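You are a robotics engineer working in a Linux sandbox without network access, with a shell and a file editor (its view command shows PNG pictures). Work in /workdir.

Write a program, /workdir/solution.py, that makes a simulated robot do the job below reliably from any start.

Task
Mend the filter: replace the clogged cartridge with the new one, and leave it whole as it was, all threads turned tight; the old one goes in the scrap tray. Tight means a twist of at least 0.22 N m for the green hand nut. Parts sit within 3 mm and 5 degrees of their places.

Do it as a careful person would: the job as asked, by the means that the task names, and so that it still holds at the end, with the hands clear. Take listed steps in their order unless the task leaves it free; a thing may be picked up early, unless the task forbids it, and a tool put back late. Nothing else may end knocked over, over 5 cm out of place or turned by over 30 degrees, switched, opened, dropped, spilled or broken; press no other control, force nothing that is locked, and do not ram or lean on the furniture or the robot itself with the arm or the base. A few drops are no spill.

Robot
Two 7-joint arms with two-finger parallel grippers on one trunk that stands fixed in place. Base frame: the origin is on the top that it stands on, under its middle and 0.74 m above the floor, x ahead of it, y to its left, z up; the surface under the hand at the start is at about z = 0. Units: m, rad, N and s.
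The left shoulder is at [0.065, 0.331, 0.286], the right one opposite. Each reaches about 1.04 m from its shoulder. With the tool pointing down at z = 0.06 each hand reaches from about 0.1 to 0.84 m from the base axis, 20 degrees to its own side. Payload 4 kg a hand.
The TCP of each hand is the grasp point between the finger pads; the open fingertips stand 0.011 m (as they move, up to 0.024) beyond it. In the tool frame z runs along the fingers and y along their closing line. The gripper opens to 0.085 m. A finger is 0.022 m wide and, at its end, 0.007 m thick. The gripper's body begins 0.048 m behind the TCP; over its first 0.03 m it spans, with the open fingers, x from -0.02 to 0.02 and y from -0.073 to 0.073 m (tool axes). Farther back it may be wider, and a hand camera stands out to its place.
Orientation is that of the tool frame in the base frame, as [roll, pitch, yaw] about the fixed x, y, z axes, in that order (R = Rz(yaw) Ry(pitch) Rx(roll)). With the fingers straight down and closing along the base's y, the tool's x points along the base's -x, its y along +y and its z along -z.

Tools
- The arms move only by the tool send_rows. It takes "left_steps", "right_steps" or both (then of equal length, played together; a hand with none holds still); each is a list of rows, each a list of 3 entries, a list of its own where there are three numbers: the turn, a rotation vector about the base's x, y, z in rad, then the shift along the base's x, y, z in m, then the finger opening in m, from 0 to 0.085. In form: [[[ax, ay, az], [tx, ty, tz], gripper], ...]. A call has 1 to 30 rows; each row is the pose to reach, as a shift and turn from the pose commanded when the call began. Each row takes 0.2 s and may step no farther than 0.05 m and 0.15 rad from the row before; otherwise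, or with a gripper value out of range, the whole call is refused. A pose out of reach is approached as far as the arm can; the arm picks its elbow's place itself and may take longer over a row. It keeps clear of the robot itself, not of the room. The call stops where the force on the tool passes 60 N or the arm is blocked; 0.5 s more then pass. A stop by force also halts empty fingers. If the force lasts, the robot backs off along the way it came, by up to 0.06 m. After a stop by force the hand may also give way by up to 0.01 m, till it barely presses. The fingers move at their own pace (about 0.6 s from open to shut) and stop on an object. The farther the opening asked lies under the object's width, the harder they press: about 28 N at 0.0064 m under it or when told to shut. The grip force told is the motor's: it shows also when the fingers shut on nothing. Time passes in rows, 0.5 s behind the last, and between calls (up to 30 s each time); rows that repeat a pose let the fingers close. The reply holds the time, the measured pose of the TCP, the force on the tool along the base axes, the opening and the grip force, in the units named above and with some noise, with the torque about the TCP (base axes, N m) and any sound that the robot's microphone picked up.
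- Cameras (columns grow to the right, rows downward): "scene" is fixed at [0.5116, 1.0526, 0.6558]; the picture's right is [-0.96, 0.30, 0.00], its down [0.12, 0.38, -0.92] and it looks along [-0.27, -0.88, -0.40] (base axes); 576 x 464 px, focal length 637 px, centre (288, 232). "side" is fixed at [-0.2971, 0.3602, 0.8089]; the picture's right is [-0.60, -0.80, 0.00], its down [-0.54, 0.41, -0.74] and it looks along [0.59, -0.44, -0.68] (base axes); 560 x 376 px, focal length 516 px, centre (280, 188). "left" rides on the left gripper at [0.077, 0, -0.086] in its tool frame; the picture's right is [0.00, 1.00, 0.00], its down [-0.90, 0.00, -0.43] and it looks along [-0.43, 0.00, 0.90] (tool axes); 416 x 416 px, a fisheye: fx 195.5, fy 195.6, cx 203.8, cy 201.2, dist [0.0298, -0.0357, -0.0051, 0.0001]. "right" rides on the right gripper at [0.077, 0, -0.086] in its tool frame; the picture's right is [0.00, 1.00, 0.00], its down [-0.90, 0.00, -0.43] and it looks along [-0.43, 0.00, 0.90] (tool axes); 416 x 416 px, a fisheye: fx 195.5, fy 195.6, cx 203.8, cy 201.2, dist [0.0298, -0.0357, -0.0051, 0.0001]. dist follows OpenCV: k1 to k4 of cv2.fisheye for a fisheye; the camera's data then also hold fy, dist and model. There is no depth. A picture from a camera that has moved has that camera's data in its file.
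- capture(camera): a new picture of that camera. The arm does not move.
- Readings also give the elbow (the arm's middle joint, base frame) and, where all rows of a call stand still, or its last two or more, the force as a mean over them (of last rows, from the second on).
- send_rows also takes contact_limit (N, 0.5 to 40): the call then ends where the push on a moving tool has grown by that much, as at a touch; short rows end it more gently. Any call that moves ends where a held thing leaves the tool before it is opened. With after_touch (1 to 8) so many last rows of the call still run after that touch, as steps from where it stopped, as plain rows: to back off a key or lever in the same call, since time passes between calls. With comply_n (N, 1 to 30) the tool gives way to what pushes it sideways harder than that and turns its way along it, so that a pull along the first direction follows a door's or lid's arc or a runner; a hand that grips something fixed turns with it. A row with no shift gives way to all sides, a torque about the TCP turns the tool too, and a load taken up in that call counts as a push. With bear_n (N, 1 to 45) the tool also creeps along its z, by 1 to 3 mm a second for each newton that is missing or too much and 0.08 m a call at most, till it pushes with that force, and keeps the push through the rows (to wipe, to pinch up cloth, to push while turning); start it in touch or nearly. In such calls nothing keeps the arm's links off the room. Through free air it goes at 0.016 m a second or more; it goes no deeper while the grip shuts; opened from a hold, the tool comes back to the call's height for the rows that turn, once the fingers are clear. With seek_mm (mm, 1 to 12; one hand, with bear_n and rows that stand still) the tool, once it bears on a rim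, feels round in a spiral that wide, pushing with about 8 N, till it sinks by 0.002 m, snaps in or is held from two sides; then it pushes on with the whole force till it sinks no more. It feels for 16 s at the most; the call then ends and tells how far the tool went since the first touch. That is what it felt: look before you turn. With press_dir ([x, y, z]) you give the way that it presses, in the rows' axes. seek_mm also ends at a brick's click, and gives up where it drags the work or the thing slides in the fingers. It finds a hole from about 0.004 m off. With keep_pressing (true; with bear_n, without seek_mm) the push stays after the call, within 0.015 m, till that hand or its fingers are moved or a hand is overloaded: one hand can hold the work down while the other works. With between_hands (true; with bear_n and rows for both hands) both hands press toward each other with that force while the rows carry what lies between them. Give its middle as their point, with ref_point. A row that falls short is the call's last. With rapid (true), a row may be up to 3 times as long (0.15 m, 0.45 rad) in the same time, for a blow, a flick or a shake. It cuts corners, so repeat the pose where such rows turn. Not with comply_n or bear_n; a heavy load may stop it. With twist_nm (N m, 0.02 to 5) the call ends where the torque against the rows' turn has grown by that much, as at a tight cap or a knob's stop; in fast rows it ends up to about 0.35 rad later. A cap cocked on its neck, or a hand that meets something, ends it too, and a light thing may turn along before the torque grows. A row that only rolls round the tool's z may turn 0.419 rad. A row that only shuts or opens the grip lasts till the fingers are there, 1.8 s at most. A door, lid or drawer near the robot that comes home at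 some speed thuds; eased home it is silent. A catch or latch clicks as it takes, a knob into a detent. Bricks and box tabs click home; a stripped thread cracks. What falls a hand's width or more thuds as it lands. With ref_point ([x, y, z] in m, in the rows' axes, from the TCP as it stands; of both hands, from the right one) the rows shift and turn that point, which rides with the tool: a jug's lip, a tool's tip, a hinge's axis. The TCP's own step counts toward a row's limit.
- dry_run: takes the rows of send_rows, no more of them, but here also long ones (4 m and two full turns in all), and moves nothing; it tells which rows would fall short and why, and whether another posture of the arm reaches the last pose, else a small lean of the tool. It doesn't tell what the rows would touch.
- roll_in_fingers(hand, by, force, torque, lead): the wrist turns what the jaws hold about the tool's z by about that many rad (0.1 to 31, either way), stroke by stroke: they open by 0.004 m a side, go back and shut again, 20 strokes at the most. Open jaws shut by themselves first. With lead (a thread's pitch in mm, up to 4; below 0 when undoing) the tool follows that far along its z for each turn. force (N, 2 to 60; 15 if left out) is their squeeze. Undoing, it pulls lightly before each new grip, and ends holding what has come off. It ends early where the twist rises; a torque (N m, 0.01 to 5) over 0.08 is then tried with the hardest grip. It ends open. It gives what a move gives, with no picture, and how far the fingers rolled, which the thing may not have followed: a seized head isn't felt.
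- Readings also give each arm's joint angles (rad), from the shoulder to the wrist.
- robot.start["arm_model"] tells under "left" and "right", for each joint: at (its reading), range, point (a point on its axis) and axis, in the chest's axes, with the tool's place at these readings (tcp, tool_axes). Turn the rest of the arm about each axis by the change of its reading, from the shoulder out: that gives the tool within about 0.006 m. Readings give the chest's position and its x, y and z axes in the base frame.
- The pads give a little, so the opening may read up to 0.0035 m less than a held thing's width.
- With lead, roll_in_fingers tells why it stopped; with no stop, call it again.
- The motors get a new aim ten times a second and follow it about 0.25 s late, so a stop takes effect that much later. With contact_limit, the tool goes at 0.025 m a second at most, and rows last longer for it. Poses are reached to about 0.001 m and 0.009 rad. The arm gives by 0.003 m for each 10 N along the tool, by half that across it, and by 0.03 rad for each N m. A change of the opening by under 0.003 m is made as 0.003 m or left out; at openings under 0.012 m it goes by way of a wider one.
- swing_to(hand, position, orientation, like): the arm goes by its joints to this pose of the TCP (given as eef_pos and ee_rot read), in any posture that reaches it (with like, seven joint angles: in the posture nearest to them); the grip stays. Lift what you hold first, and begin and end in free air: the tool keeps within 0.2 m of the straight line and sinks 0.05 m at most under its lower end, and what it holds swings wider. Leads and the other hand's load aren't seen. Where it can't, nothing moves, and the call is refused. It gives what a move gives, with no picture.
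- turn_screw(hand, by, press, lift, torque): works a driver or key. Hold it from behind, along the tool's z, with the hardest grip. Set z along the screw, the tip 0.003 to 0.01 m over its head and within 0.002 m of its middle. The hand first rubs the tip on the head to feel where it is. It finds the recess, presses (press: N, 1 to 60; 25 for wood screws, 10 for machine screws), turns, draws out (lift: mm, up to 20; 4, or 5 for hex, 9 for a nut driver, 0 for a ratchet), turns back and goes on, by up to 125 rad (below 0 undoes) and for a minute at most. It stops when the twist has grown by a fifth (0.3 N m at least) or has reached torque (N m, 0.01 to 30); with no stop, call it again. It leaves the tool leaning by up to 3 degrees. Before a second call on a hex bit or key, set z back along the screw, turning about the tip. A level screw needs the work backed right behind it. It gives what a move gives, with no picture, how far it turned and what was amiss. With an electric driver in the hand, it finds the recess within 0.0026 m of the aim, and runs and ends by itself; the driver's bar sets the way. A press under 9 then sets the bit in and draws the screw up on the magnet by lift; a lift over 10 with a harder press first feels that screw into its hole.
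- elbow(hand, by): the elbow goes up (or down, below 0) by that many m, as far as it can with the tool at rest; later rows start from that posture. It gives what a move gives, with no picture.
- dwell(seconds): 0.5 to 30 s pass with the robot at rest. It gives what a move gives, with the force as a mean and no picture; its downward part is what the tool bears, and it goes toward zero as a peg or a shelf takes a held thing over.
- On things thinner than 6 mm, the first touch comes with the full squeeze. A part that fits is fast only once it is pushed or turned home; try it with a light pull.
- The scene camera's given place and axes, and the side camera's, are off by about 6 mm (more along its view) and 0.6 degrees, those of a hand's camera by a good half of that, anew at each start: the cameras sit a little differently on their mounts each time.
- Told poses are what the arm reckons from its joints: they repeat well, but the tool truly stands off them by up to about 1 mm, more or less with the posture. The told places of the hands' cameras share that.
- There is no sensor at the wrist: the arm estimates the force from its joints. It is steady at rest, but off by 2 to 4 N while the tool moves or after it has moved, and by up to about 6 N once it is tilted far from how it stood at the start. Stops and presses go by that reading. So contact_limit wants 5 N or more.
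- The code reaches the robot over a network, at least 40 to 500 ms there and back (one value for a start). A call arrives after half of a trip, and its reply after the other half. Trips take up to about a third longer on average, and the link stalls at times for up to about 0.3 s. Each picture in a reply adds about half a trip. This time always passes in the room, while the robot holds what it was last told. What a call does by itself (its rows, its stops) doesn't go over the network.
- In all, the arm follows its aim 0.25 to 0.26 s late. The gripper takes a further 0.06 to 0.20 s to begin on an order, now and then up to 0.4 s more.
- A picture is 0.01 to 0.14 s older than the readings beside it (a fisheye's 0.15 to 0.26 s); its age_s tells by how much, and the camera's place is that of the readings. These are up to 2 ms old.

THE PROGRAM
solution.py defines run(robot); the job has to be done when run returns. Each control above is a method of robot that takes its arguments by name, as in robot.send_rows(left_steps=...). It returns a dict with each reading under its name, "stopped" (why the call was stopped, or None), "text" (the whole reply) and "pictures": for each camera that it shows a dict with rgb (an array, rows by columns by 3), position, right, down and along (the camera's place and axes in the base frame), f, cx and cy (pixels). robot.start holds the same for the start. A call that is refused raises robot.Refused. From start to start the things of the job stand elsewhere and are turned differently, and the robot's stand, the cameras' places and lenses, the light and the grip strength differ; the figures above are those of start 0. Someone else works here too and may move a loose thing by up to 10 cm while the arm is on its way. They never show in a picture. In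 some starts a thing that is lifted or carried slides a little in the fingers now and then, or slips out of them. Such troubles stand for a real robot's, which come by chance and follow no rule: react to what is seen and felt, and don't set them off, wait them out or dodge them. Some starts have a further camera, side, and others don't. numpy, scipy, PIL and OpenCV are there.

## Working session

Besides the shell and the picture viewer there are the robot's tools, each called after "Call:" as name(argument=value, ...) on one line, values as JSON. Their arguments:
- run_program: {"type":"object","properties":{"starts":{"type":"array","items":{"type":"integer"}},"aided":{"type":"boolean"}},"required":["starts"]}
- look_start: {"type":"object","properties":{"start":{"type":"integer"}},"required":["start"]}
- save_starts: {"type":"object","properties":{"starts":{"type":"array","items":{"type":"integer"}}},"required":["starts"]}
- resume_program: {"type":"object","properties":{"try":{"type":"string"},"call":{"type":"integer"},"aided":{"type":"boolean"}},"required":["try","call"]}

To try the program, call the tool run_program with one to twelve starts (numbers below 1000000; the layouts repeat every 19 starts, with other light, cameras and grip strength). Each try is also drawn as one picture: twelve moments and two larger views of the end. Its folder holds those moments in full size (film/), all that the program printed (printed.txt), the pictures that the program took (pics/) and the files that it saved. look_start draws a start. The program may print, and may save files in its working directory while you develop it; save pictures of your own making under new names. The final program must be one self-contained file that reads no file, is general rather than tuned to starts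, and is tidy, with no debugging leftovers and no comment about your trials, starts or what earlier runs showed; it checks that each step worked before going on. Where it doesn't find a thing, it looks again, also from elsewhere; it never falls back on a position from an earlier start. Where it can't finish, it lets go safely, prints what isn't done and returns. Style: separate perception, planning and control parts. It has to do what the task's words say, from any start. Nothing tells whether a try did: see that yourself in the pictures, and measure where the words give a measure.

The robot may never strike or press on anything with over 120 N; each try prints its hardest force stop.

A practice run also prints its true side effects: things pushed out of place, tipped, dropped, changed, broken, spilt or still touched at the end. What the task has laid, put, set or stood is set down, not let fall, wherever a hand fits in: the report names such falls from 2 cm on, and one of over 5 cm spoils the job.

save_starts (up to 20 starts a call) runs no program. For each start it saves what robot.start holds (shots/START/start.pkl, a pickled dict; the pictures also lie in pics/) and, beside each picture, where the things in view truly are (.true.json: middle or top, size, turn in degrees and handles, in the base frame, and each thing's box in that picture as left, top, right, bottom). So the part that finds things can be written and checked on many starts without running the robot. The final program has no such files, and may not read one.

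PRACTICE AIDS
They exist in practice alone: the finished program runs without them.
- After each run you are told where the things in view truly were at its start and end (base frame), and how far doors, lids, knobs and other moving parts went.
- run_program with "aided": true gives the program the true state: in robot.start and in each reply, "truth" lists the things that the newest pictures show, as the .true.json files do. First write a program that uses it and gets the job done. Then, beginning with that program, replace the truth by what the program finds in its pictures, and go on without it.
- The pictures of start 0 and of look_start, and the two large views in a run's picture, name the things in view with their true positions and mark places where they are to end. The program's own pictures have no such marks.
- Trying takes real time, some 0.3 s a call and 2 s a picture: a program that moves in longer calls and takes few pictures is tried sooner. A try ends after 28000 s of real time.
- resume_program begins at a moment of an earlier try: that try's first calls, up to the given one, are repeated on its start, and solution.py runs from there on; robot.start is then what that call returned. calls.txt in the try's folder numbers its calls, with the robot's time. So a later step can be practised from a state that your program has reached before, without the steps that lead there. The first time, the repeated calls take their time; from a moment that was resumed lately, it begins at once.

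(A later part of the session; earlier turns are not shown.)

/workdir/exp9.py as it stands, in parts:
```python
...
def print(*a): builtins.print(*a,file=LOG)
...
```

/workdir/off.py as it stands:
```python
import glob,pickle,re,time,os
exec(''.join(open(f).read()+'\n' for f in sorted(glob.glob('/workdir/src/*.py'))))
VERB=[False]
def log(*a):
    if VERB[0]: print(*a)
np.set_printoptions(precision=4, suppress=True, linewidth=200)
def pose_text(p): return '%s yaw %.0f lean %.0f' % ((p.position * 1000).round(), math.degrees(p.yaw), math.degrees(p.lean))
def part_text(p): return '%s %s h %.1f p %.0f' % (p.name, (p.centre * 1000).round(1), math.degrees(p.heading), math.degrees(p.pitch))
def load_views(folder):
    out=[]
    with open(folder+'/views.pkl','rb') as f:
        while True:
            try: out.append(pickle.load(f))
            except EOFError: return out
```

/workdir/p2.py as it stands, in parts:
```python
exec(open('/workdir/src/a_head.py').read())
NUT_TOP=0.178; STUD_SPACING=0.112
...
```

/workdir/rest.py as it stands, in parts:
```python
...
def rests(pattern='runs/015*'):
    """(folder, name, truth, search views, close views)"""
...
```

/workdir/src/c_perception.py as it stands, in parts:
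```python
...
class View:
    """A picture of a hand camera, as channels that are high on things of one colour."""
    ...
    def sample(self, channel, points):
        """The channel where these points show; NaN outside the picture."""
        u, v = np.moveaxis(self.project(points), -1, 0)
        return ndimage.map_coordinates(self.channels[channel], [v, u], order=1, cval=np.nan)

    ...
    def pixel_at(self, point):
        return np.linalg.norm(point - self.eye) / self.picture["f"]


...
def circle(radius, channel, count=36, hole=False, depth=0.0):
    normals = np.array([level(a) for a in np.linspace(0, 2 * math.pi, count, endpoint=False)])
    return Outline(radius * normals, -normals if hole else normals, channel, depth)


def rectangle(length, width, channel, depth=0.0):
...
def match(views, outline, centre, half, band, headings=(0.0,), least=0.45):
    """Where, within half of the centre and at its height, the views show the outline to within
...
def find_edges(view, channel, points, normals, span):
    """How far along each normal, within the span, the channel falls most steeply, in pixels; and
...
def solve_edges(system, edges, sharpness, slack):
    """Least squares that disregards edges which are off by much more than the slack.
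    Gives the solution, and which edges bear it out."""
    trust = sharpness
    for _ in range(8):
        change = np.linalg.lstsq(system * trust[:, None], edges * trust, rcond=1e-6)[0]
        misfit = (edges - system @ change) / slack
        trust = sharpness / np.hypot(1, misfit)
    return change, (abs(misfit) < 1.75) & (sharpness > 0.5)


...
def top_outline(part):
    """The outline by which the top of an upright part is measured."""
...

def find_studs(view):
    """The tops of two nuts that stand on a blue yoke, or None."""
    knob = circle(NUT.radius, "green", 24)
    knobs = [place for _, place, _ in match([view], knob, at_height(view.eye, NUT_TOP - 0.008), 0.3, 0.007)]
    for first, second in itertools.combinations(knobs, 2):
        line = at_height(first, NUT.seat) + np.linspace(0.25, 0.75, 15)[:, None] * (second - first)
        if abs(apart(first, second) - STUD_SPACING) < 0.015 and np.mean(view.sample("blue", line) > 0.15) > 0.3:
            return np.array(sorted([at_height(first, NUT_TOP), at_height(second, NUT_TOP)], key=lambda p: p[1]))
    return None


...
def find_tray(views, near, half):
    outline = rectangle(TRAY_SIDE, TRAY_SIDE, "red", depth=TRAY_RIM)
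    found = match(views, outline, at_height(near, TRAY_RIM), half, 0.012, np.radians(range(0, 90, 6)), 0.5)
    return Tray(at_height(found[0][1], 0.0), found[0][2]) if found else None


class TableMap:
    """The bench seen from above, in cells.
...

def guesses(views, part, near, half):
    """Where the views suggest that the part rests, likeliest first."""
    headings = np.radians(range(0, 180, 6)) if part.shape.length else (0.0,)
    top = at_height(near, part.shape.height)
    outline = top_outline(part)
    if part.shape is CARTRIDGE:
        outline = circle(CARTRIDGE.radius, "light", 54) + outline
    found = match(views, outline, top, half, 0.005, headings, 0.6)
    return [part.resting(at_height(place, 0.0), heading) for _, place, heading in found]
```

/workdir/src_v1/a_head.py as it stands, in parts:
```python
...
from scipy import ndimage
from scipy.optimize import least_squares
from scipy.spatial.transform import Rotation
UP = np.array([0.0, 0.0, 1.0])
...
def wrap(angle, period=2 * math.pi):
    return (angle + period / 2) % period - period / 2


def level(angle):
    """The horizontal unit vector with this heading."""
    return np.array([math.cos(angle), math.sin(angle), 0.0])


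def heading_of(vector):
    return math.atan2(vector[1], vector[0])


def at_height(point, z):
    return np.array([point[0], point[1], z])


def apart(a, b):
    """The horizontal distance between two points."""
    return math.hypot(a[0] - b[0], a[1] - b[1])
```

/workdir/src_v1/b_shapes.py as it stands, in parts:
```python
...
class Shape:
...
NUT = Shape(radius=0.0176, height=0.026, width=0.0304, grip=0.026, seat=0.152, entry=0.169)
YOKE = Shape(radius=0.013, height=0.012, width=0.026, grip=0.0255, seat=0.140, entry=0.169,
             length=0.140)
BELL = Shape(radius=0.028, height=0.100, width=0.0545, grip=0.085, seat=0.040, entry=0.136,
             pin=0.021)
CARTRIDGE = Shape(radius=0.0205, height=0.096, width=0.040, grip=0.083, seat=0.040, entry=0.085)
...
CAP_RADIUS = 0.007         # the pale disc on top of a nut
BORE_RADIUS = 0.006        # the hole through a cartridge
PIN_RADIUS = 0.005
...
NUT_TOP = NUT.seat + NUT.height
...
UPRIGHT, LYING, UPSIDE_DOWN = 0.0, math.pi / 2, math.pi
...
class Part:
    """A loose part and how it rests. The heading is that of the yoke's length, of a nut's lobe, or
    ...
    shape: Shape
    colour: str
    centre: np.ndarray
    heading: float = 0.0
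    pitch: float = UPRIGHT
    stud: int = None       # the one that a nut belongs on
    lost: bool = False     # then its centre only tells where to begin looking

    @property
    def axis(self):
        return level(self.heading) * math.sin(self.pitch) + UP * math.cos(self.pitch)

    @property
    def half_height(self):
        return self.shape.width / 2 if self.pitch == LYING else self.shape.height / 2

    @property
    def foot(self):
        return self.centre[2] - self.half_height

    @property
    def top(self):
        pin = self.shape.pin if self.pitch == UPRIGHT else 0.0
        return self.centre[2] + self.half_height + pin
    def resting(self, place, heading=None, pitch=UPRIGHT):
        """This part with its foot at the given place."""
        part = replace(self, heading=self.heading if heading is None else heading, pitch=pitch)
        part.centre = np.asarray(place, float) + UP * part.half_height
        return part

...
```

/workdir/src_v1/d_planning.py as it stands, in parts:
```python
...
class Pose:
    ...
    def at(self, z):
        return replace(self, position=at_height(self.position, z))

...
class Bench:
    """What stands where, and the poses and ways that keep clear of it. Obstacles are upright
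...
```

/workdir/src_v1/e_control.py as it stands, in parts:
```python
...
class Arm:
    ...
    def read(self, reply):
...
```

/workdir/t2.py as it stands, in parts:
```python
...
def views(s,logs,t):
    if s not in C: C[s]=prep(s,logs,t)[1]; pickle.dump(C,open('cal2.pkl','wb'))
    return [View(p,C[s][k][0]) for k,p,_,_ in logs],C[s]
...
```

```bash
cd /workdir && python - <<'E'
p='src/b_shapes.py'; s=open(p).read()
s=s.replace("""BELL = Shape(radius=0.028, height=0.100, width=0.0545, grip=0.085, seat=0.040, entry=0.136,
             pin=0.021)""","""BELL = Shape(radius=0.0275, height=0.099, width=0.0545, grip=0.085, seat=0.040, entry=0.136,
             pin=0.022)""")
s=s.replace("BORE_RADIUS = 0.006 ","BOSS_RADIUS, BOSS_HEIGHT = 0.011, 0.008         # the metal foot of a nut\nBORE_RADIUS = 0.006 ")
s=s.replace("""    @property
    def half_height(self):
        return self.shape.width / 2 if self.pitch == LYING else self.shape.height / 2
""","""    @property
    def axes(self):
        return Rotation.from_euler("ZY", [self.heading, self.pitch]).as_matrix()

    @property
    def half_height(self):
        return (self.shape.width * math.sin(self.pitch) + self.shape.height * abs(math.cos(self.pitch))) / 2
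""")
open(p,'w').write(s)
p='src/a_head.py'; s=open(p).read()
s=s.replace("from scipy.optimize","from scipy.linalg import null_space\nfrom scipy.optimize"); open(p,'w').write(s)
p='src/c_perception.py'; s=open(p).read()
new='''def drum(radius, low, high):
    ring = circle(radius, None, 24).points
    return np.r_[ring + low * UP, ring + high * UP]


def solids(shape, colour, rise):
    """The convex solids that show from above when a part's axis rises so steeply (-1 to 1): their
    corners about its centre, their channel, and how many points of their edge to look at."""
    half = shape.height / 2
    if shape is YOKE:
        return [(np.array(list(itertools.product((-1, 1), repeat=3))) * [shape.length / 2, shape.radius, half],
                 colour, 48)]
    if shape is NUT:
        metal = drum(CAP_RADIUS, half, half) if rise > 0.6 else drum(BOSS_RADIUS, -half, BOSS_HEIGHT - half)
        return [(drum(0.0165, BOSS_HEIGHT - half, half), colour, 24), (metal, "pale", 20)]
    if abs(rise) > 0.8:
        return [(drum(shape.radius, half, half) * np.sign(rise), colour, 36)]
    body = [(drum(shape.radius, -half, half), colour, 44)]
    return body + [(drum(PIN_RADIUS, half, half + shape.pin), colour, 12)] * bool(shape.pin)


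def silhouette(view, corners, count):
    """Evenly spaced points of a convex solid that lie on its edge in the view, and their normals."""
    rays = corners - view.eye
    sight = rays.mean(0)
    plane = null_space(sight[None])
    flat = rays @ plane / (rays @ sight)[:, None]
    hull = cv2.convexHull(flat.astype(np.float32), returnPoints=False)[:, 0]
    hull = np.r_[hull, hull[0]]
    sides = np.diff(flat[hull], axis=0)
    ends = np.r_[0, np.cumsum(np.linalg.norm(sides, axis=1))]
    index, share = np.divmod(np.interp((np.arange(count) + 0.5) / count * ends[-1], ends, range(len(ends))), 1)
    index = index.astype(int)
    points = corners[hull[index]] + share[:, None] * (corners[hull[index + 1]] - corners[hull[index]])
    normals = sides[index] @ [[0, -1], [1, 0]] @ plane.T
    return points, normals / np.linalg.norm(normals, axis=1, keepdims=True)


def fit_pose(views, part, centre, axes):
    """Move a part from this pose till its silhouettes lie on the edges in the views. With a single
    view, it keeps its height and its tilt. Gives the share of the silhouettes that then shows, the
    centre and the axes."""
    free = len(views) > 1
    stiffness = np.diag([1, 1, 60 if free else 1e5, *[4 if free else 1e4] * 2, 1])
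    for span in (0.012, 0.009, 0.007, 0.005, 0.004, 0.004):
        system, found = [], []
        for view in views:
            for corners, channel, count in solids(part.shape, part.colour, axes[2, 2]):
                points, normals = silhouette(view, centre + corners @ axes.T, count)
                system.append(np.c_[normals, np.cross(points - centre, normals)] / view.pixel_at(centre))
                found.append(find_edges(view, channel, points, normals, span))
        change, agreeing = solve_edges(np.vstack([*system, stiffness]),
                                       *np.hstack([*found, [np.zeros(6), np.ones(6)]]), 0.6)
        centre, axes = centre + change[:3], Rotation.from_rotvec(change[3:]).as_matrix() @ axes
    shares = [share.mean() for share in np.array_split(agreeing[:-6], len(views))]
    return np.mean(sorted(shares)[-2:]), centre, axes


def find_studs('''
s=s.replace("def find_studs(",new); open(p,'w').write(s)
E
cat > t12.py <<'E'
from rest import *
SH={'nut':(NUT,'green'),'yoke':(YOKE,'blue'),'bell':(BELL,'light'),'clogged':(CARTRIDGE,'brown'),'new':(CARTRIDGE,'light')}
def part_of(c):
    k=[k for k in SH if k in c['name']][0]; return Part(c['name'],*SH[k],np.array(c['t']['centre']))
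if __name__=='__main__':
  rng=np.random.default_rng(0)
  for c in rests():
    t=c['t']; p=part_of(c); V=[View(r['picture'],r['mount']) for r in c['far'][1:]+c['close'][:1]]
    g=at_height(p.centre+rng.normal(0,0.003,3),0); h=math.radians(t['yaw']+(0 if p.shape is YOKE else 90))+rng.normal(0,0.08)
    if p.shape is NUT: H=[(0,UPRIGHT),(0,UPSIDE_DOWN)]+[(a*math.pi/4,LYING) for a in range(8)]
    elif p.shape is YOKE: H=[(h,UPRIGHT)]
    else: H=[(0,UPRIGHT),(h,LYING),(h+math.pi,LYING)]
    t0=time.time(); R=[]
    for hh,pp in H:
      for lift in (0,0.02,0.04):
        q=p.resting(g+UP*lift,hh,pp); s,ce,ax=fit_pose(V,q,q.centre,q.axes); R.append((s,ce,ax,pp))
    R.sort(key=lambda r:-r[0]); s,ce,ax,pp=R[0]; tilt=math.degrees(math.acos(ax[2,2]))
    other=[r[0] for r in R if abs(r[2][:,2]@ax[:,2]-1)>0.3]
    if p.shape is BELL: ce=ce+ax[:,2]*0.011
    print(c['d'][-2:],'%-12s'%c['name'][:12],'%.2f'%s,'next %.2f'%(other[0] if other else 0),((ce-p.centre)*1000).round(1),'tilt %.0f true %d'%(tilt,t['tilt']),'z',t['centre'][2],'dh %.0f'%math.degrees(wrap(heading_of(ax[:,0 if p.shape is YOKE else 2])-math.radians(t['yaw']+(0 if p.shape is YOKE else 90)),math.pi)),'%.1fs'%(time.time()-t0))
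E
python t12.py
```

```text
40 right nut    1.00 next 0.65 [-0.7  1.4 -0.5] tilt 6 true 0 z 0.017 dh 87 1.9s
40 left nut     0.84 next 0.68 [-0.5  1.   4.9] tilt 90 true 90 z 0.015 dh 0 1.2s
40 yoke         0.91 next 0.90 [-0.3  0.2  0.2] tilt 162 true 2 z 0.042 dh 0 0.1s
40 bell         0.80 next 0.59 [-1.   0.8  2.2] tilt 90 true 90 z 0.028 dh 0 0.5s
40 clogged cart 0.46 next 0.41 [ -12.9    3.  -172.5] tilt 16 true 0 z 0.088 dh 68 0.3s
40 new cartridg 1.00 next 1.00 [-1.1  1.6  0.8] tilt 91 true 90 z 0.02 dh 0 0.3s
41 right nut    0.95 next 0.80 [ 1.4  1.9 -0.5] tilt 14 true 0 z 0.013 dh -47 1.6s
41 left nut     0.93 next 0.78 [1.4 0.4 0.6] tilt 91 true 90 z 0.015 dh -1 1.6s
41 yoke         0.98 next 0.74 [ 0.8 -0.3  3. ] tilt 9 true 180 z 0.006 dh 0 0.1s
41 bell         0.68 next 0.29 [ 1.5 -2.6  3. ] tilt 2 true 0 z 0.101 dh 73 0.5s
43 right nut    0.99 next 0.85 [-2.1  0.9 -0.9] tilt 8 true 0 z 0.013 dh 88 1.6s
43 left nut     0.94 next 0.85 [-2.8 -0.   1.3] tilt 11 true 0 z 0.013 dh -84 1.8s
43 yoke         1.00 next 0.00 [-1.   1.3  2.1] tilt 8 true 0 z 0.006 dh -1 0.1s
43 bell         0.92 next 0.83 [-0.4  1.1 -0.7] tilt 81 true 77 z 0.04 dh -6 0.6s
43 clogged cart 0.91 next 0.91 [0.7 1.9 1.2] tilt 89 true 90 z 0.02 dh -1 0.4s
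43 new cartridg 0.90 next 0.23 [-12.2   3.3  -2.9] tilt 15 true 0 z 0.048 dh 20 0.4s
44 right nut    0.89 next 0.60 [-0.3 -0.1  2.1] tilt 94 true 90 z 0.015 dh -2 1.6s
44 left nut     0.91 next 0.76 [-0.1 -0.2  3.9] tilt 94 true 90 z 0.015 dh -2 1.3s
44 yoke         1.00 next 1.00 [0.2 0.7 2. ] tilt 15 true 180 z 0.006 dh 0 0.1s
44 bell         0.88 next 0.53 [-1.  -0.4 -0.9] tilt 90 true 90 z 0.028 dh 0 0.6s
44 clogged cart 0.83 next 0.23 [-1.3 -1.1  2.3] tilt 3 true 0 z 0.088 dh 47 0.5s
44 new cartridg 0.44 next 0.40 [ 19.2 -19.7  60.3] tilt 37 true 0 z 0.048 dh -18 0.5s
45 right nut    0.97 next 0.73 [-0.3 -0.5  1.5] tilt 94 true 90 z 0.015 dh -2 2.3s
45 left nut     0.86 next 0.70 [0.5 0.  5. ] tilt 179 true 180 z 0.013 dh 53 2.0s
45 yoke         1.00 next 0.00 [ 0.7 -0.3  0.3] tilt 10 true 0 z 0.006 dh 0 0.1s
45 bell         0.87 next 0.54 [ 1.3 -0.4  0.2] tilt 90 true 90 z 0.028 dh -0 0.5s
45 clogged cart 0.33 next 0.33 [-16.5 -11.7 -64.3] tilt 125 true 0 z 0.088 dh 22 0.3s
45 new cartridg 0.99 next 0.99 [ 0.3 -0.  -1.9] tilt 94 true 90 z 0.02 dh -0 0.4s
47 right nut    0.98 next 0.86 [-1.1 -1.8  4.2] tilt 9 true 0 z 0.013 dh 20 1.8s
47 left nut     1.00 next 0.86 [-2.6 -1.1  2.1] tilt 9 true 0 z 0.013 dh -46 2.2s
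47 yoke         1.00 next 0.99 [-1.4 -0.1  5.1] tilt 35 true 0 z 0.006 dh -0 0.1s
47 bell         0.85 next 0.80 [ 0.4 -0.9 -0.2] tilt 91 true 90 z 0.028 dh -0 0.6s
47 clogged cart 0.83 next 0.33 [-5.7  2.7  4.2] tilt 8 true 0 z 0.088 dh -58 0.5s
47 new cartridg 1.00 next 1.00 [-0.4 -0.5 -1. ] tilt 92 true 90 z 0.02 dh 0 0.4s
48 right nut    1.00 next 0.84 [-1.1  0.9  1.9] tilt 7 true 0 z 0.013 dh 39 1.4s
48 left nut     0.90 next 0.74 [-0.3  0.3  3.4] tilt 173 true 180 z 0.013 dh -38 1.9s
48 yoke         0.85 next 0.00 [-0.2 -0.1  4.4] tilt 3 true 0 z 0.006 dh 0 0.1s
48 bell         0.82 next 0.82 [21.3  6.5  1.3] tilt 90 true 90 z 0.028 dh -1 0.4s
48 clogged cart 0.89 next 0.89 [-0.1 -1.5  1.4] tilt 83 true 90 z 0.02 dh 1 0.4s
48 new cartridg 0.40 next 0.35 [-31.6   9.2   0.1] tilt 71 true 0 z 0.048 dh 2 0.4s
50 right nut    0.84 next 0.66 [ 0.9 -1.2 -0. ] tilt 90 true 90 z 0.015 dh 2 1.9s
50 left nut     0.44 next 0.39 [ 1.   0.8 14.5] tilt 81 true 90 z 0.015 dh 1 1.9s
50 yoke         0.98 next 0.98 [ 1.7 -1.3 -0.7] tilt 17 true 0 z 0.006 dh -0 0.1s
50 bell         0.91 next 0.74 [ 1.2 -1.5  0.2] tilt 92 true 90 z 0.028 dh 0 0.6s
50 clogged cart 0.91 next 0.91 [ 1.8 -2.8 -2.6] tilt 93 true 90 z 0.02 dh -0 0.4s
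50 new cartridg 1.00 next 1.00 [ 0.2 -0.2 -2.4] tilt 90 true 90 z 0.02 dh 0 0.4s
53 right nut    0.97 next 0.81 [ 1.1 -0.3  0.8] tilt 8 true 0 z 0.013 dh 3 2.0s
53 left nut     0.95 next 0.68 [-1.6  1.5  5.6] tilt 171 true 164 z 0.017 dh -75 1.8s
53 yoke         0.98 next 0.00 [ 3.2 -0.2 -1.6] tilt 5 true 59 z 0.014 dh 1 0.1s
53 bell         0.67 next 0.39 [ 2.3 -6.8  0.8] tilt 13 true 0 z 0.101 dh -69 0.5s
55 right nut    0.97 next 0.85 [-2.  -0.5  0.7] tilt 9 true 0 z 0.013 dh -75 2.0s
55 left nut     0.92 next 0.64 [ 0.7 -0.4  9.2] tilt 89 true 90 z 0.015 dh -1 2.5s
55 yoke         0.94 next 0.00 [0.5 0.2 2.6] tilt 14 true 180 z 0.006 dh -0 0.2s
55 bell         1.00 next 0.40 [-0.1 -1.  -0.4] tilt 2 true 0 z 0.061 dh 64 0.7s
55 clogged cart 0.56 next 0.56 [  2.3  -5.2 -25.7] tilt 93 true 111 z 0.036 dh 45 0.5s
55 new cartridg 1.00 next 1.00 [ 0.3 -1.2  2.1] tilt 90 true 90 z 0.02 dh 0 0.5s
```

```bash
cd /workdir && python - <<'E'
p='src/b_shapes.py'; s=open(p).read()
s=s.replace("(self.shape.width * math.sin(self.pitch) + self.shape.height * abs(math.cos(self.pitch))) / 2","""((self.shape.length or self.shape.width) * abs(math.sin(self.pitch))
                + self.shape.height * abs(math.cos(self.pitch))) / 2""")
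open(p,'w').write(s)
p='src/c_perception.py'; s=open(p).read()
old=s[s.index('def solids('):s.index('def silhouette(')]
new='''def solids(part):
    """The convex solids that make up a part's look from above: their corners, their channel, and
    how many points of their edge to look at."""
    shape, half = part.shape, part.shape.height / 2
    if shape is YOKE:
        box = np.array(list(itertools.product((-1, 1), repeat=3))) * [shape.length / 2, shape.radius, half]
        found = [(box, part.colour, 48)]
    elif shape is NUT:
        metal = drum(CAP_RADIUS, half, half) if part.pitch < 0.9 else drum(BOSS_RADIUS, -half, BOSS_HEIGHT - half)
        found = [(drum(0.017, BOSS_HEIGHT - half, half), part.colour, 24), (metal, "pale", 20)]
    else:
        found = [(drum(shape.radius, -half, half), part.colour, 44)]
        found += [(drum(PIN_RADIUS, half, half + shape.pin), part.colour, 12)] * bool(shape.pin)
    return [(part.centre + corners @ part.axes.T, channel, count) for corners, channel, count in found]


'''
s=s.replace(old,new)
old=s[s.index('def fit_pose('):s.index('def find_studs(')]
new='''def fit_pose(views, part, propped=False):
    """Move a part till its silhouettes lie on the edges in the views; it keeps its height and pitch
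    unless it may be propped on something. Gives the share of the silhouettes that then shows, and
    the part."""
    stiffness = np.diag([1, 1, 30, 1, 4] if propped else [1, 1, 1e7, 1, 1e7])
    for span in (0.012, 0.009, 0.007, 0.005, 0.004, 0.004):
        system, edges, contrasts = [], [], []
        hinges = np.array([UP, level(part.heading + math.pi / 2)])
        for view, (corners, channel, count) in itertools.product(views, solids(part)):
            points, normals = silhouette(view, corners, count)
            pixel = view.pixel_at(part.centre)
            system.append(np.c_[normals, np.cross(points - part.centre, normals) @ hinges.T] / pixel)
            edges.append(find_edges(view, channel, points, normals, span))
            contrasts.append(view.sample(channel, points - 2 * pixel * normals)
                             - view.sample(channel, points + 2 * pixel * normals))
        change, agreeing = solve_edges(np.vstack([*system, stiffness]),
                                       *np.hstack([*edges, [np.zeros(5), np.ones(5)]]), 0.6)
        change[[2, 4]] *= propped
        part = replace(part, centre=part.centre + change[:3], heading=part.heading + change[3],
                       pitch=part.pitch + change[4])
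    showing = agreeing[:-5] * np.clip(np.nan_to_num(np.concatenate(contrasts)) / 0.2, 0, 1)
    return np.mean(np.sort(showing.reshape(len(views), -1).mean(1))[-2:]), part


'''
s=s.replace(old,new)
s=s.replace("system * trust[:, None], edges * trust, rcond=1e-6)","system * trust[:, None], edges * trust, rcond=1e-9)")
open(p,'w').write(s)
E
cat > t12.py <<'E'
from rest import *
SH={'nut':(NUT,'green'),'yoke':(YOKE,'blue'),'bell':(BELL,'light'),'clogged':(CARTRIDGE,'brown'),'new':(CARTRIDGE,'light')}
def part_of(c):
    k=[k for k in SH if k in c['name']][0]; return Part(c['name'],*SH[k],np.array(c['t']['centre']))
if __name__=='__main__':
  rng=np.random.default_rng(0)
  for c in rests():
    t=c['t']; p=part_of(c); V=[View(r['picture'],r['mount']) for r in c['far'][1:]+c['close'][:1]]
    if p.shape in (BELL,CARTRIDGE) and t['tilt']<5: continue
    g=at_height(p.centre+rng.normal(0,0.003,3),0); h=math.radians(t['yaw']+(0 if p.shape is YOKE else 90))+rng.normal(0,0.08)
    if p.shape is NUT: H=[(0,UPRIGHT),(0,UPSIDE_DOWN)]+[(a*math.pi/4,LYING) for a in range(8)]
    elif p.shape is YOKE: H=[(h,UPRIGHT)]
    elif p.shape is BELL: H=[(h,LYING),(h+math.pi,LYING)]
    else: H=[(h,LYING)]
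    t0=time.time(); out=''
    for lifts in ((0,),(0.005,0.03)):
      R=[]
      for hh,pp in H:
        for lift in lifts:
          for sh in ((0,-0.011,0.011) if p.shape is BELL else (0,)):
            R.append(fit_pose(V,p.resting(g+UP*lift+sh*level(hh),hh,pp),lift>0))
      R.sort(key=lambda r:-r[0]); s,q=R[0]; ce=q.centre
      other=[r[0] for r in R if abs(r[1].axis@q.axis-1)>0.3]
      if p.shape is BELL: ce=ce+q.axis*0.011
      out+=' | %.2f next %.2f %-18s p %3.0f dh %3.0f'%(s,other[0] if other else 0,((ce-p.centre)*1000).round(0),math.degrees(q.pitch),math.degrees(wrap(q.heading-math.radians(t['yaw']+(0 if p.shape is YOKE else 90)),math.pi)))
    print(c['d'][-2:],'%-9s'%c['name'][:9],'t %3d z %2.0f'%(t['tilt'],t['centre'][2]*1000),out,'%.1fs'%(time.time()-t0))
E
python t12.py
```

```text
40 right nut t   0 z 17  | 0.97 next 0.57 [-0.  1. -4.]      p   0 dh  75 | 0.99 next 0.59 [-0.  1. -1.]      p   3 dh  80 2.3s
40 left nut  t  90 z 15  | 0.80 next 0.47 [-0.  1.  0.]      p  90 dh  -0 | 0.80 next 0.67 [-0.  1. -0.]      p  91 dh  -0 2.0s
40 yoke      t   2 z 42  | 0.31 next 0.00 [  0.  -9. -36.]   p   0 dh   1 | 0.74 next 0.00 [-0.  0.  2.]      p   1 dh   1 0.1s
40 bell      t  90 z 28  | 0.79 next 0.60 [-1.  1. -1.]      p  90 dh  -0 | 0.81 next 0.64 [-2.  1.  1.]      p  90 dh   0 0.9s
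40 new cartr t  90 z 20  | 0.99 next 0.00 [-1.  2.  0.]      p  90 dh   0 | 1.00 next 0.00 [-0.  2.  1.]      p  90 dh   0 0.1s
41 right nut t   0 z 13  | 0.97 next 0.53 [1. 0. 0.]         p   0 dh  77 | 0.95 next 0.78 [ 1.  0. -1.]      p   0 dh  45 2.1s
41 left nut  t  90 z 15  | 0.87 next 0.51 [1. 0. 0.]         p  90 dh  -1 | 0.87 next 0.74 [1. 0. 1.]         p  91 dh  -0 2.2s
41 yoke      t 180 z  6  | 0.79 next 0.00 [0. 1. 0.]         p   0 dh   1 | 0.99 next 0.00 [1. 0. 3.]         p   0 dh   1 0.1s
43 right nut t   0 z 13  | 0.98 next 0.54 [-1.  0.  0.]      p   0 dh -59 | 0.99 next 0.84 [-2.  0. -1.]      p   6 dh -66 2.5s
43 left nut  t   0 z 13  | 0.97 next 0.61 [-1.  1.  0.]      p   0 dh -53 | 0.97 next 0.77 [-3. -0.  1.]      p   9 dh -73 2.7s
43 yoke      t   0 z  6  | 0.91 next 0.00 [-2.  1.  0.]      p   0 dh  -0 | 0.97 next 0.00 [-1.  1.  3.]      p  -1 dh  -0 0.2s
43 bell      t  77 z 40  | 0.58 next 0.55 [  0.  -2. -13.]   p  90 dh  -6 | 0.92 next 0.80 [-1.  1. -0.]      p  80 dh  -6 1.7s
43 clogged c t  90 z 20  | 0.88 next 0.00 [1. 2. 0.]         p  90 dh  -1 | 0.88 next 0.00 [1. 3. 0.]         p  88 dh  -1 0.1s
44 right nut t  90 z 15  | 0.82 next 0.53 [-0. -0.  0.]      p  90 dh  -2 | 0.86 next 0.72 [-0. -0.  2.]      p  94 dh  -2 2.4s
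44 left nut  t  90 z 15  | 0.79 next 0.55 [-0.  0.  0.]      p  90 dh  -3 | 0.83 next 0.72 [-0.  0.  3.]      p  94 dh  -3 2.6s
44 yoke      t 180 z  6  | 0.95 next 0.00 [-0.  0.  0.]      p   0 dh   0 | 0.98 next 0.00 [0. 1. 2.]         p   0 dh   0 0.2s
44 bell      t  90 z 28  | 0.84 next 0.65 [-0. -0. -1.]      p  90 dh   0 | 0.88 next 0.58 [-1. -0. -1.]      p  90 dh   0 1.7s
45 right nut t  90 z 15  | 0.95 next 0.59 [-0. -0.  0.]      p  90 dh  -1 | 0.97 next 0.63 [-0. -0.  2.]      p  93 dh  -1 2.3s
45 left nut  t 180 z 13  | 0.84 next 0.61 [0. 0. 0.]         p 180 dh  56 | 0.88 next 0.62 [0. 0. 5.]         p 180 dh  74 2.1s
45 yoke      t   0 z  6  | 0.97 next 0.00 [ 1. -0.  0.]      p   0 dh   0 | 1.00 next 0.00 [1. 0. 2.]         p  -0 dh   0 0.1s
45 bell      t  90 z 28  | 0.85 next 0.70 [ 1. -0. -1.]      p  90 dh  -0 | 0.84 next 0.70 [ 1. -0. -0.]      p  90 dh   0 1.2s
45 new cartr t  90 z 20  | 1.00 next 0.00 [ 0. -0.  0.]      p  90 dh  -0 | 1.00 next 0.00 [ 1. -0. -3.]      p  93 dh  -0 0.1s
47 right nut t   0 z 13  | 0.94 next 0.55 [-2. -0.  0.]      p   0 dh -83 | 0.98 next 0.84 [-2.  1.  1.]      p  10 dh  14 1.9s
47 left nut  t   0 z 13  | 0.99 next 0.56 [-2. -0.  0.]      p   0 dh -58 | 1.00 next 0.70 [-2. -1.  2.]      p   7 dh -52 2.3s
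47 yoke      t   0 z  6  | 0.89 next 0.00 [-2. -0.  0.]      p   0 dh   0 | 1.00 next 0.00 [-2.  0.  4.]      p   1 dh   0 0.2s
47 bell      t  90 z 28  | 0.82 next 0.72 [ 0. -1. -1.]      p  90 dh  -0 | 0.83 next 0.73 [ 0. -1. -1.]      p  92 dh  -0 1.6s
47 new cartr t  90 z 20  | 1.00 next 0.00 [-0. -0.  0.]      p  90 dh  -0 | 1.00 next 0.00 [-0. -0. -1.]      p  92 dh   0 0.1s
48 right nut t   0 z 13  | 0.99 next 0.48 [-1. -0.  0.]      p   0 dh -56 | 1.00 next 0.83 [-2.  0.  1.]      p   6 dh  77 2.4s
48 left nut  t 180 z 13  | 0.80 next 0.64 [-1. -0.  0.]      p 180 dh  21 | 0.90 next 0.68 [ 0. -1.  6.]      p 178 dh  72 2.3s
48 yoke      t   0 z  6  | 0.63 next 0.00 [0. 1. 0.]         p   0 dh  -1 | 0.73 next 0.00 [ 0. -0.  5.]      p  -0 dh  -0 0.1s
48 bell      t  90 z 28  | 0.83 next 0.70 [ 0. -0. -1.]      p  90 dh  -0 | 0.81 next 0.76 [1. 0. 4.]         p  95 dh  -1 1.5s
48 clogged c t  90 z 20  | 0.85 next 0.00 [-0. -2.  0.]      p  90 dh   0 | 0.85 next 0.00 [-1. -0.  0.]      p  96 dh  -0 0.2s
50 right nut t  90 z 15  | 0.89 next 0.59 [ 1. -1.  0.]      p  90 dh   1 | 0.85 next 0.68 [ 1. -1. -1.]      p  89 dh   2 2.5s
50 left nut  t  90 z 15  | 0.38 next 0.23 [ 2. -2.  0.]      p  90 dh   1 | 0.45 next 0.31 [ 1.  2. 19.]      p  81 dh   1 2.5s
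50 yoke      t   0 z  6  | 0.91 next 0.00 [ 2. -2.  0.]      p   0 dh  -0 | 0.88 next 0.00 [ 1. -2. -3.]      p  -1 dh   0 0.2s
50 bell      t  90 z 28  | 0.88 next 0.73 [ 1. -1. -1.]      p  90 dh   0 | 0.88 next 0.74 [ 1. -1.  0.]      p  92 dh   0 1.5s
50 clogged c t  90 z 20  | 0.93 next 0.00 [ 3. -3.  0.]      p  90 dh   0 | 0.88 next 0.00 [ 3. -4. -6.]      p  91 dh   1 0.2s
50 new cartr t  90 z 20  | 0.95 next 0.00 [ 0. -1.  0.]      p  90 dh   0 | 0.94 next 0.00 [ 0. -0. -2.]      p  91 dh   0 0.2s
53 right nut t   0 z 13  | 0.99 next 0.49 [1. 1. 0.]         p   0 dh  45 | 1.00 next 0.80 [1. 1. 0.]         p  -1 dh -80 2.5s
53 left nut  t 164 z 17  | 0.69 next 0.58 [-3.  3. -4.]      p 180 dh -31 | 0.93 next 0.62 [-2.  1.  6.]      p 172 dh -79 2.6s
53 yoke      t  59 z 14  | 0.93 next 0.00 [ 0. -1. -8.]      p   0 dh   0 | 0.93 next 0.00 [ 1. -1. -4.]      p  -0 dh   0 0.1s
55 right nut t   0 z 13  | 0.98 next 0.55 [-1. -1.  0.]      p   0 dh -49 | 0.99 next 0.78 [-2. -1.  0.]      p   5 dh -76 2.3s
55 left nut  t  90 z 15  | 0.88 next 0.52 [ 0. -0.  0.]      p  90 dh  -0 | 0.91 next 0.80 [ 1. -0.  8.]      p  89 dh  -1 2.7s
55 yoke      t 180 z  6  | 0.83 next 0.00 [-0. -0.  0.]      p   0 dh  -0 | 0.93 next 0.00 [0. 1. 2.]         p   2 dh   0 0.1s
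55 clogged c t 111 z 36  | 0.24 next 0.00 [ -3.   7. -16.]   p  90 dh  18 | 0.37 next 0.00 [-2. -3. 22.]      p  72 dh  11 0.2s
55 new cartr t  90 z 20  | 1.00 next 0.00 [-0. -1.  0.]      p  90 dh  -0 | 1.00 next 0.00 [-0. -1.  1.]      p  89 dh  -0 0.2s
```

```bash
cd /workdir && python - <<'E'
p='src/c_perception.py'; s=open(p).read()
s=s.replace("""    stiffness = np.diag([1, 1, 30, 1, 4] if propped else [1, 1, 1e7, 1, 1e7])""","""    stiffness = np.diag([1, 1, 30, 1, 4, 3] if propped else [1, 1, 1e7, 1, 1e7, 3])""")
s=s.replace("""            system.append(np.c_[normals, np.cross(points - part.centre, normals) @ hinges.T] / pixel)""","""            system.append(np.c_[normals, np.cross(points - part.centre, normals) @ hinges.T,
                                np.full(count, pixel)] / pixel)""")
s=s.replace("[np.zeros(5), np.ones(5)]","[np.zeros(6), np.ones(6)]").replace("agreeing[:-5]","agreeing[:-6]")
old=s[s.index('def guesses('):]
new='''def guesses(views, part, near, half):
    """How the views suggest that the part rests on the table, likeliest first."""
    shape, turns = part.shape, np.radians(range(0, 180, 6))
    if shape is NUT:
        looks = [(UPRIGHT, circle(0.014, part.colour, 24), 0.017, 0.008, (0.0,))]
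    elif shape is YOKE:
        looks = [(UPRIGHT, top_outline(part), shape.height, 0.007, turns)]
    else:
        top = circle(shape.radius, part.colour, 54)
        looks = [(UPRIGHT, top if shape.pin else top + top_outline(part), shape.height, 0.005, (0.0,)),
                 (LYING, rectangle(shape.height, 2 * shape.radius, part.colour), shape.radius, 0.007, turns)]
    found = [(share, part.resting(at_height(place, 0.0), heading, pitch))
             for pitch, outline, height, band, headings in looks
             for share, place, heading in match(views, outline, at_height(near, height), half, band, headings, 0.5)]
    log("      guesses", [(round(a, 2), (b.centre * 1000).round().tolist()) for a, b in sorted(found, key=lambda entry: -entry[0])[:5]])  # dbg
    return [guess for _, guess in sorted(found, key=lambda entry: -entry[0])]
'''
s=s.replace(old,new); open(p,'w').write(s)
E
python t12.py | cut -c1-140 | grep -E "yoke|180|164|clog|77"
cat > t13.py <<'E'
from t12 import *
import off, functools
@functools.cache
def bench_of(d):
    R=load_views(d); M={r['side']:r['mount'] for r in R}
    first=[r for r in R if not np.any(r['mount']) and r['position'][2]>0.3]
    V=[View(r['picture'],M[r['side']]) for r in first]
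    T=R[0]['truth']
    for r in R[:8]:
        n=[t['centre'] for t in r['truth'] if t['name']=='green hand nut']
        if len(n)==2: break
    st=np.array(sorted([at_height(x,NUT_TOP) for x in n],key=lambda p:p[1])); c=st.mean(0)
    return Bench({'left':st,'right':st},TableMap(V,c),find_tray(V,c,0.35))
if __name__=='__main__':
  L=[]; off.log=lambda *a: L.append(a)
  for c in rests():
    t=c['t']; p=part_of(c); out=''
    if t['centre'][2]>0.08: continue
    for r in c['far']:
        v=View(r['picture'],r['mount']); t0=time.time()
        G=guesses([v],p,v.eye,0.35); S=L[-1][1]
        k=[i for i,g in enumerate(G) if apart(g.centre,p.centre)<0.025 and (p.shape in (NUT,YOKE) or (g.pitch>1)==(t['tilt']>45))]
        out+=' | n %2d rank %s  %s d %.2f %.1fs'%(len(G),k[:1],[s[0] for s in S[:4]],apart(v.eye,p.centre),time.time()-t0)
    print(c['d'][-2:],'%-9s'%c['name'][:9],'t %3d'%t['tilt'],out)
E
python t13.py
```

```text
40 yoke      t   2 z 42  | 0.46 next 0.00 [ -1.  -5. -36.]   p   0 dh   0 | 0.74 next 0.00 [ 0. -1. -2.]      p   3 dh   1 0.2s
41 yoke      t 180 z  6  | 0.99 next 0.00 [1. 0. 0.]         p   0 dh   1 | 0.94 next 0.00 [ 1. -1.  4.]      p  -1 dh   1 0.2s
43 yoke      t   0 z  6  | 0.99 next 0.00 [-1.  1.  0.]      p   0 dh  -0 | 0.98 next 0.00 [-1.  1.  3.]      p  -0 dh  -1 0.1s
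43 bell      t  77 z 40  | 0.77 next 0.69 [ -0.  -1. -13.]   p  90 dh  -5 | 0.93 next 0.78 [-1.  2. -3.]      p  80 dh  -6 1.6s
43 clogged c t  90 z 20  | 0.89 next 0.00 [1. 2. 0.]         p  90 dh  -0 | 0.89 next 0.00 [1. 2. 1.]         p  89 dh  -1 0.2s
44 yoke      t 180 z  6  | 0.99 next 0.00 [-0.  1.  0.]      p   0 dh   0 | 0.99 next 0.00 [0. 1. 1.]         p  -1 dh   0 0.2s
45 left nut  t 180 z 13  | 0.83 next 0.68 [0. 0. 0.]         p 180 dh  54 | 0.90 next 0.68 [0. 0. 5.]         p 180 dh  75 2.3s
45 yoke      t   0 z  6  | 0.99 next 0.00 [ 1. -0.  0.]      p   0 dh   0 | 1.00 next 0.00 [1. 0. 2.]         p  -0 dh   0 0.1s
47 yoke      t   0 z  6  | 1.00 next 0.00 [-2.  0.  0.]      p   0 dh   0 | 0.98 next 0.00 [-2.  0.  2.]      p  -1 dh   0 0.2s
48 left nut  t 180 z 13  | 0.80 next 0.65 [-0. -1.  0.]      p 180 dh  52 | 0.89 next 0.67 [ 0. -1.  6.]      p 178 dh  81 2.5s
48 yoke      t   0 z  6  | 0.77 next 0.00 [-1.  0.  0.]      p   0 dh  -0 | 0.77 next 0.00 [-0.  1.  3.]      p  -4 dh   0 0.1s
48 bell      t  90 z 28  | 0.79 next 0.77 [ 0. -0. -1.]      p  90 dh  -0 | 0.79 next 0.76 [1. 0. 4.]         p  95 dh  -1 1.5s
48 clogged c t  90 z 20  | 0.98 next 0.00 [-0. -2.  0.]      p  90 dh   0 | 0.99 next 0.00 [-0. -2.  0.]      p  91 dh   0 0.1s
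50 yoke      t   0 z  6  | 1.00 next 0.00 [ 2. -2.  0.]      p   0 dh  -0 | 1.00 next 0.00 [ 2. -2. -2.]      p   0 dh  -0 0.1s
50 bell      t  90 z 28  | 0.89 next 0.77 [ 1. -2. -1.]      p  90 dh   0 | 0.91 next 0.81 [ 1. -2. -2.]      p  93 dh   0 1.4s
50 clogged c t  90 z 20  | 0.95 next 0.00 [ 2. -3.  0.]      p  90 dh   0 | 0.94 next 0.00 [ 3. -4. -3.]      p  93 dh   1 0.1s
53 left nut  t 164 z 17  | 0.70 next 0.63 [-2.  3. -4.]      p 180 dh -38 | 0.90 next 0.77 [-2.  1.  6.]      p 170 dh -77 2.6s
53 yoke      t  59 z 14  | 0.92 next 0.00 [ 1. -1. -8.]      p   0 dh   0 | 0.93 next 0.00 [ 1. -1. -3.]      p   2 dh   0 0.1s
55 yoke      t 180 z  6  | 0.98 next 0.00 [0. 0. 0.]         p   0 dh  -0 | 0.93 next 0.00 [0. 1. 3.]         p   2 dh  -0 0.2s
55 clogged c t 111 z 36  | 0.22 next 0.00 [ -2.   6. -16.]   p  90 dh  19 | 0.34 next 0.00 [-1. -3. 22.]      p  68 dh  14 0.2s
40 right nut t   0  | n  2 rank [0]  [0.9, 0.53] d 0.17 0.0s | n  1 rank [0]  [0.93] d 0.26 0.0s
40 left nut  t  90  | n  3 rank [0]  [0.97, 0.9, 0.53] d 0.23 0.0s | n  2 rank [0]  [0.99, 0.92] d 0.26 0.0s
40 yoke      t   2  | n  9 rank []  [0.98, 0.76, 0.71, 0.7] d 0.24 1.7s | n  5 rank [4]  [1.0, 0.83, 0.75, 0.73] d 0.30 1.7s
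40 bell      t  90  | n 45 rank [0]  [0.92, 0.86, 0.85, 0.8] d 0.17 1.0s | n 28 rank [0]  [0.95, 0.87, 0.86, 0.8] d 0.08 1.3s
40 new cartr t  90  | n 47 rank [0]  [0.94, 0.87, 0.86, 0.72] d 0.23 1.0s | n 38 rank [0]  [0.95, 0.9, 0.9, 0.74] d 0.25 1.0s
41 right nut t   0  | n  3 rank [1]  [0.81, 0.62, 0.57] d 0.10 0.0s | n  8 rank [4]  [0.87, 0.84, 0.83, 0.73] d 0.09 0.0s
41 left nut  t  90  | n  5 rank [0]  [0.98, 0.8, 0.68, 0.62] d 0.12 0.1s | n  7 rank [0]  [0.99, 0.87, 0.84, 0.65] d 0.17 0.1s
41 yoke      t 180  | n  6 rank [0]  [0.99, 0.57, 0.55, 0.52] d 0.27 2.6s | n  8 rank [0]  [1.0, 0.68, 0.65, 0.63] d 0.22 2.3s
43 right nut t   0  | n  9 rank [7]  [0.9, 0.78, 0.74, 0.71] d 0.03 0.0s | n  4 rank [0]  [0.68, 0.59, 0.55, 0.53] d 0.13 0.0s
43 left nut  t   0  | n  6 rank [0]  [0.74, 0.66, 0.6, 0.59] d 0.17 0.0s | n  4 rank [0]  [0.83, 0.81, 0.55, 0.51] d 0.22 0.0s
43 yoke      t   0  | n  4 rank [0]  [0.99, 0.58, 0.56, 0.53] d 0.03 2.3s | n  6 rank [0]  [1.0, 0.61, 0.58, 0.58] d 0.11 2.4s
43 bell      t  77  | n 51 rank [0]  [0.91, 0.86, 0.84, 0.78] d 0.09 1.4s | n 43 rank [0]  [0.93, 0.86, 0.85, 0.81] d 0.08 0.8s
43 clogged c t  90  | n  3 rank [0]  [0.99, 0.56, 0.5] d 0.30 1.5s | n  2 rank [0]  [0.97, 0.59] d 0.25 1.5s
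43 new cartr t   0  | n 48 rank [0]  [0.99, 0.94, 0.83, 0.76] d 0.00 1.6s | n 62 rank [0]  [0.99, 0.76, 0.73, 0.71] d 0.10 1.8s
44 right nut t  90  | n  7 rank [0]  [0.99, 0.85, 0.8, 0.77] d 0.20 0.1s | n  4 rank [0]  [0.99, 0.68, 0.68, 0.65] d 0.21 0.0s
44 left nut  t  90  | n  8 rank [1]  [0.99, 0.98, 0.84, 0.79] d 0.23 0.1s | n  5 rank [1]  [0.99, 0.98, 0.71, 0.67] d 0.20 0.1s
44 yoke      t 180  | n  5 rank [0]  [1.0, 0.71, 0.61, 0.53] d 0.04 2.5s | n  7 rank [0]  [1.0, 0.64, 0.58, 0.55] d 0.13 3.0s
44 bell      t  90  | n 37 rank [0]  [0.96, 0.95, 0.77, 0.76] d 0.02 1.5s | n 44 rank [1]  [0.99, 0.96, 0.76, 0.73] d 0.09 1.4s
44 new cartr t   0  | n 36 rank [0]  [0.99, 0.87, 0.86, 0.8] d 0.00 1.0s | n 43 rank [0]  [0.99, 0.93, 0.9, 0.86] d 0.10 1.4s
45 right nut t  90  | n 11 rank [0]  [0.98, 0.88, 0.79, 0.73] d 0.15 0.1s | n  6 rank [0]  [0.97, 0.67, 0.57, 0.54] d 0.14 0.0s
45 left nut  t 180  | n  7 rank []  [0.98, 0.77, 0.73, 0.72] d 0.39 0.1s | n  7 rank [1]  [0.97, 0.94, 0.66, 0.64] d 0.35 0.1s
45 yoke      t   0  | n  5 rank [0]  [0.99, 0.68, 0.53, 0.52] d 0.04 2.9s | n 13 rank [0]  [1.0, 0.74, 0.6, 0.56] d 0.13 3.0s
45 bell      t  90  | n 46 rank [0]  [0.87, 0.76, 0.73, 0.73] d 0.15 1.3s | n 42 rank [0]  [0.9, 0.81, 0.81, 0.8] d 0.11 1.2s
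45 new cartr t  90  | n 43 rank [0]  [0.95, 0.88, 0.88, 0.78] d 0.09 0.9s | n 43 rank [0]  [0.98, 0.91, 0.88, 0.81] d 0.08 1.3s
47 right nut t   0  | n  5 rank [2]  [0.79, 0.79, 0.67, 0.58] d 0.09 0.0s | n  9 rank [6]  [0.87, 0.85, 0.83, 0.76] d 0.07 0.0s
47 left nut  t   0  | n  6 rank [2]  [0.79, 0.77, 0.69, 0.63] d 0.13 0.0s | n  6 rank [2]  [0.86, 0.85, 0.74, 0.64] d 0.16 0.1s
47 yoke      t   0  | n 13 rank [0]  [1.0, 0.74, 0.73, 0.66] d 0.05 2.3s | n 12 rank [0]  [1.0, 0.72, 0.71, 0.66] d 0.07 2.3s
47 bell      t  90  | n 33 rank [7]  [0.85, 0.8, 0.78, 0.76] d 0.34 1.2s | n 32 rank []  [0.94, 0.94, 0.84, 0.82] d 0.29 1.0s
47 new cartr t  90  | n 43 rank [0]  [0.95, 0.77, 0.74, 0.74] d 0.03 1.3s | n 36 rank [0]  [0.97, 0.9, 0.89, 0.74] d 0.11 1.1s
48 right nut t   0  | n  7 rank [3]  [0.8, 0.77, 0.56, 0.56] d 0.03 0.0s | n  7 rank [5]  [0.87, 0.84, 0.84, 0.75] d 0.09 0.0s
48 left nut  t 180  | n  5 rank [1]  [0.71, 0.66, 0.63, 0.62] d 0.27 0.0s | n  7 rank [3]  [0.92, 0.81, 0.78, 0.76] d 0.23 0.0s
48 yoke      t   0  | n  2 rank [0]  [0.97, 0.56] d 0.22 2.3s | n  8 rank [0]  [0.99, 0.68, 0.62, 0.61] d 0.19 2.7s
48 bell      t  90  | n 35 rank [0]  [0.96, 0.9, 0.81, 0.8] d 0.10 1.5s | n 42 rank [0]  [0.99, 0.97, 0.84, 0.81] d 0.18 1.5s
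48 clogged c t  90  | n  2 rank [0]  [0.99, 0.5] d 0.08 1.2s | n  2 rank [0]  [1.0, 0.54] d 0.11 1.2s
48 new cartr t   0  | n 47 rank [0]  [0.99, 0.94, 0.93, 0.85] d 0.01 1.4s | n 54 rank [0]  [0.99, 0.94, 0.79, 0.76] d 0.04 1.0s
50 right nut t  90  | n 10 rank [0]  [0.95, 0.84, 0.83, 0.8] d 0.22 0.0s | n  5 rank [0]  [0.97, 0.74, 0.73, 0.68] d 0.20 0.1s
50 left nut  t  90  | n  7 rank []  [0.96, 0.85, 0.78, 0.77] d 0.26 0.1s | n  5 rank []  [0.98, 0.75, 0.72, 0.69] d 0.30 0.0s
50 yoke      t   0  | n 12 rank [0]  [0.99, 0.55, 0.54, 0.54] d 0.01 2.3s | n  4 rank [0]  [1.0, 0.53, 0.52, 0.51] d 0.11 2.1s
50 bell      t  90  | n 31 rank [0]  [0.98, 0.83, 0.81, 0.8] d 0.02 1.1s | n 24 rank [0]  [0.98, 0.85, 0.81, 0.77] d 0.09 1.2s
50 clogged c t  90  | n  1 rank [0]  [0.95] d 0.14 1.0s | n  3 rank [0]  [0.94, 0.51, 0.5] d 0.19 1.0s
50 new cartr t  90  | n 34 rank []  [0.95, 0.93, 0.8, 0.77] d 0.45 1.0s | n 28 rank [1]  [0.94, 0.87, 0.81, 0.76] d 0.44 1.2s
53 right nut t   0  | n  5 rank [3]  [0.79, 0.78, 0.64, 0.55] d 0.06 0.0s | n  8 rank [5]  [0.87, 0.84, 0.79, 0.77] d 0.06 0.0s
53 left nut  t 164  | n  5 rank [0]  [0.78, 0.74, 0.71, 0.67] d 0.20 0.0s | n  6 rank [3]  [0.85, 0.83, 0.82, 0.66] d 0.13 0.0s
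53 yoke      t  59  | n  5 rank [0]  [0.99, 0.67, 0.58, 0.57] d 0.06 1.6s | n  9 rank [0]  [1.0, 0.68, 0.64, 0.64] d 0.05 2.0s
55 right nut t   0  | n 10 rank [8]  [0.85, 0.78, 0.77, 0.76] d 0.02 0.0s | n  3 rank [1]  [0.73, 0.7, 0.5] d 0.12 0.0s
55 left nut  t  90  | n  4 rank [0]  [0.98, 0.95, 0.66, 0.56] d 0.05 0.0s | n  2 rank [0]  [0.98, 0.9] d 0.05 0.0s
55 yoke      t 180  | n  4 rank [0]  [1.0, 0.71, 0.57, 0.52] d 0.04 1.8s | n  5 rank [0]  [1.0, 0.76, 0.56, 0.55] d 0.14 1.6s
55 bell      t   0  | n 60 rank [0]  [0.99, 0.88, 0.79, 0.76] d 0.06 1.2s | n 44 rank [0]  [1.0, 0.91, 0.78, 0.76] d 0.13 1.2s
55 clogged c t 111  | n  3 rank [0]  [0.61, 0.52, 0.51] d 0.36 1.2s | n  0 rank []  [] d 0.43 1.0s
55 new cartr t  90  | n 40 rank [0]  [0.97, 0.8, 0.75, 0.7] d 0.07 0.9s | n 36 rank [0]  [0.97, 0.76, 0.73, 0.73] d 0.16 1.2s
```

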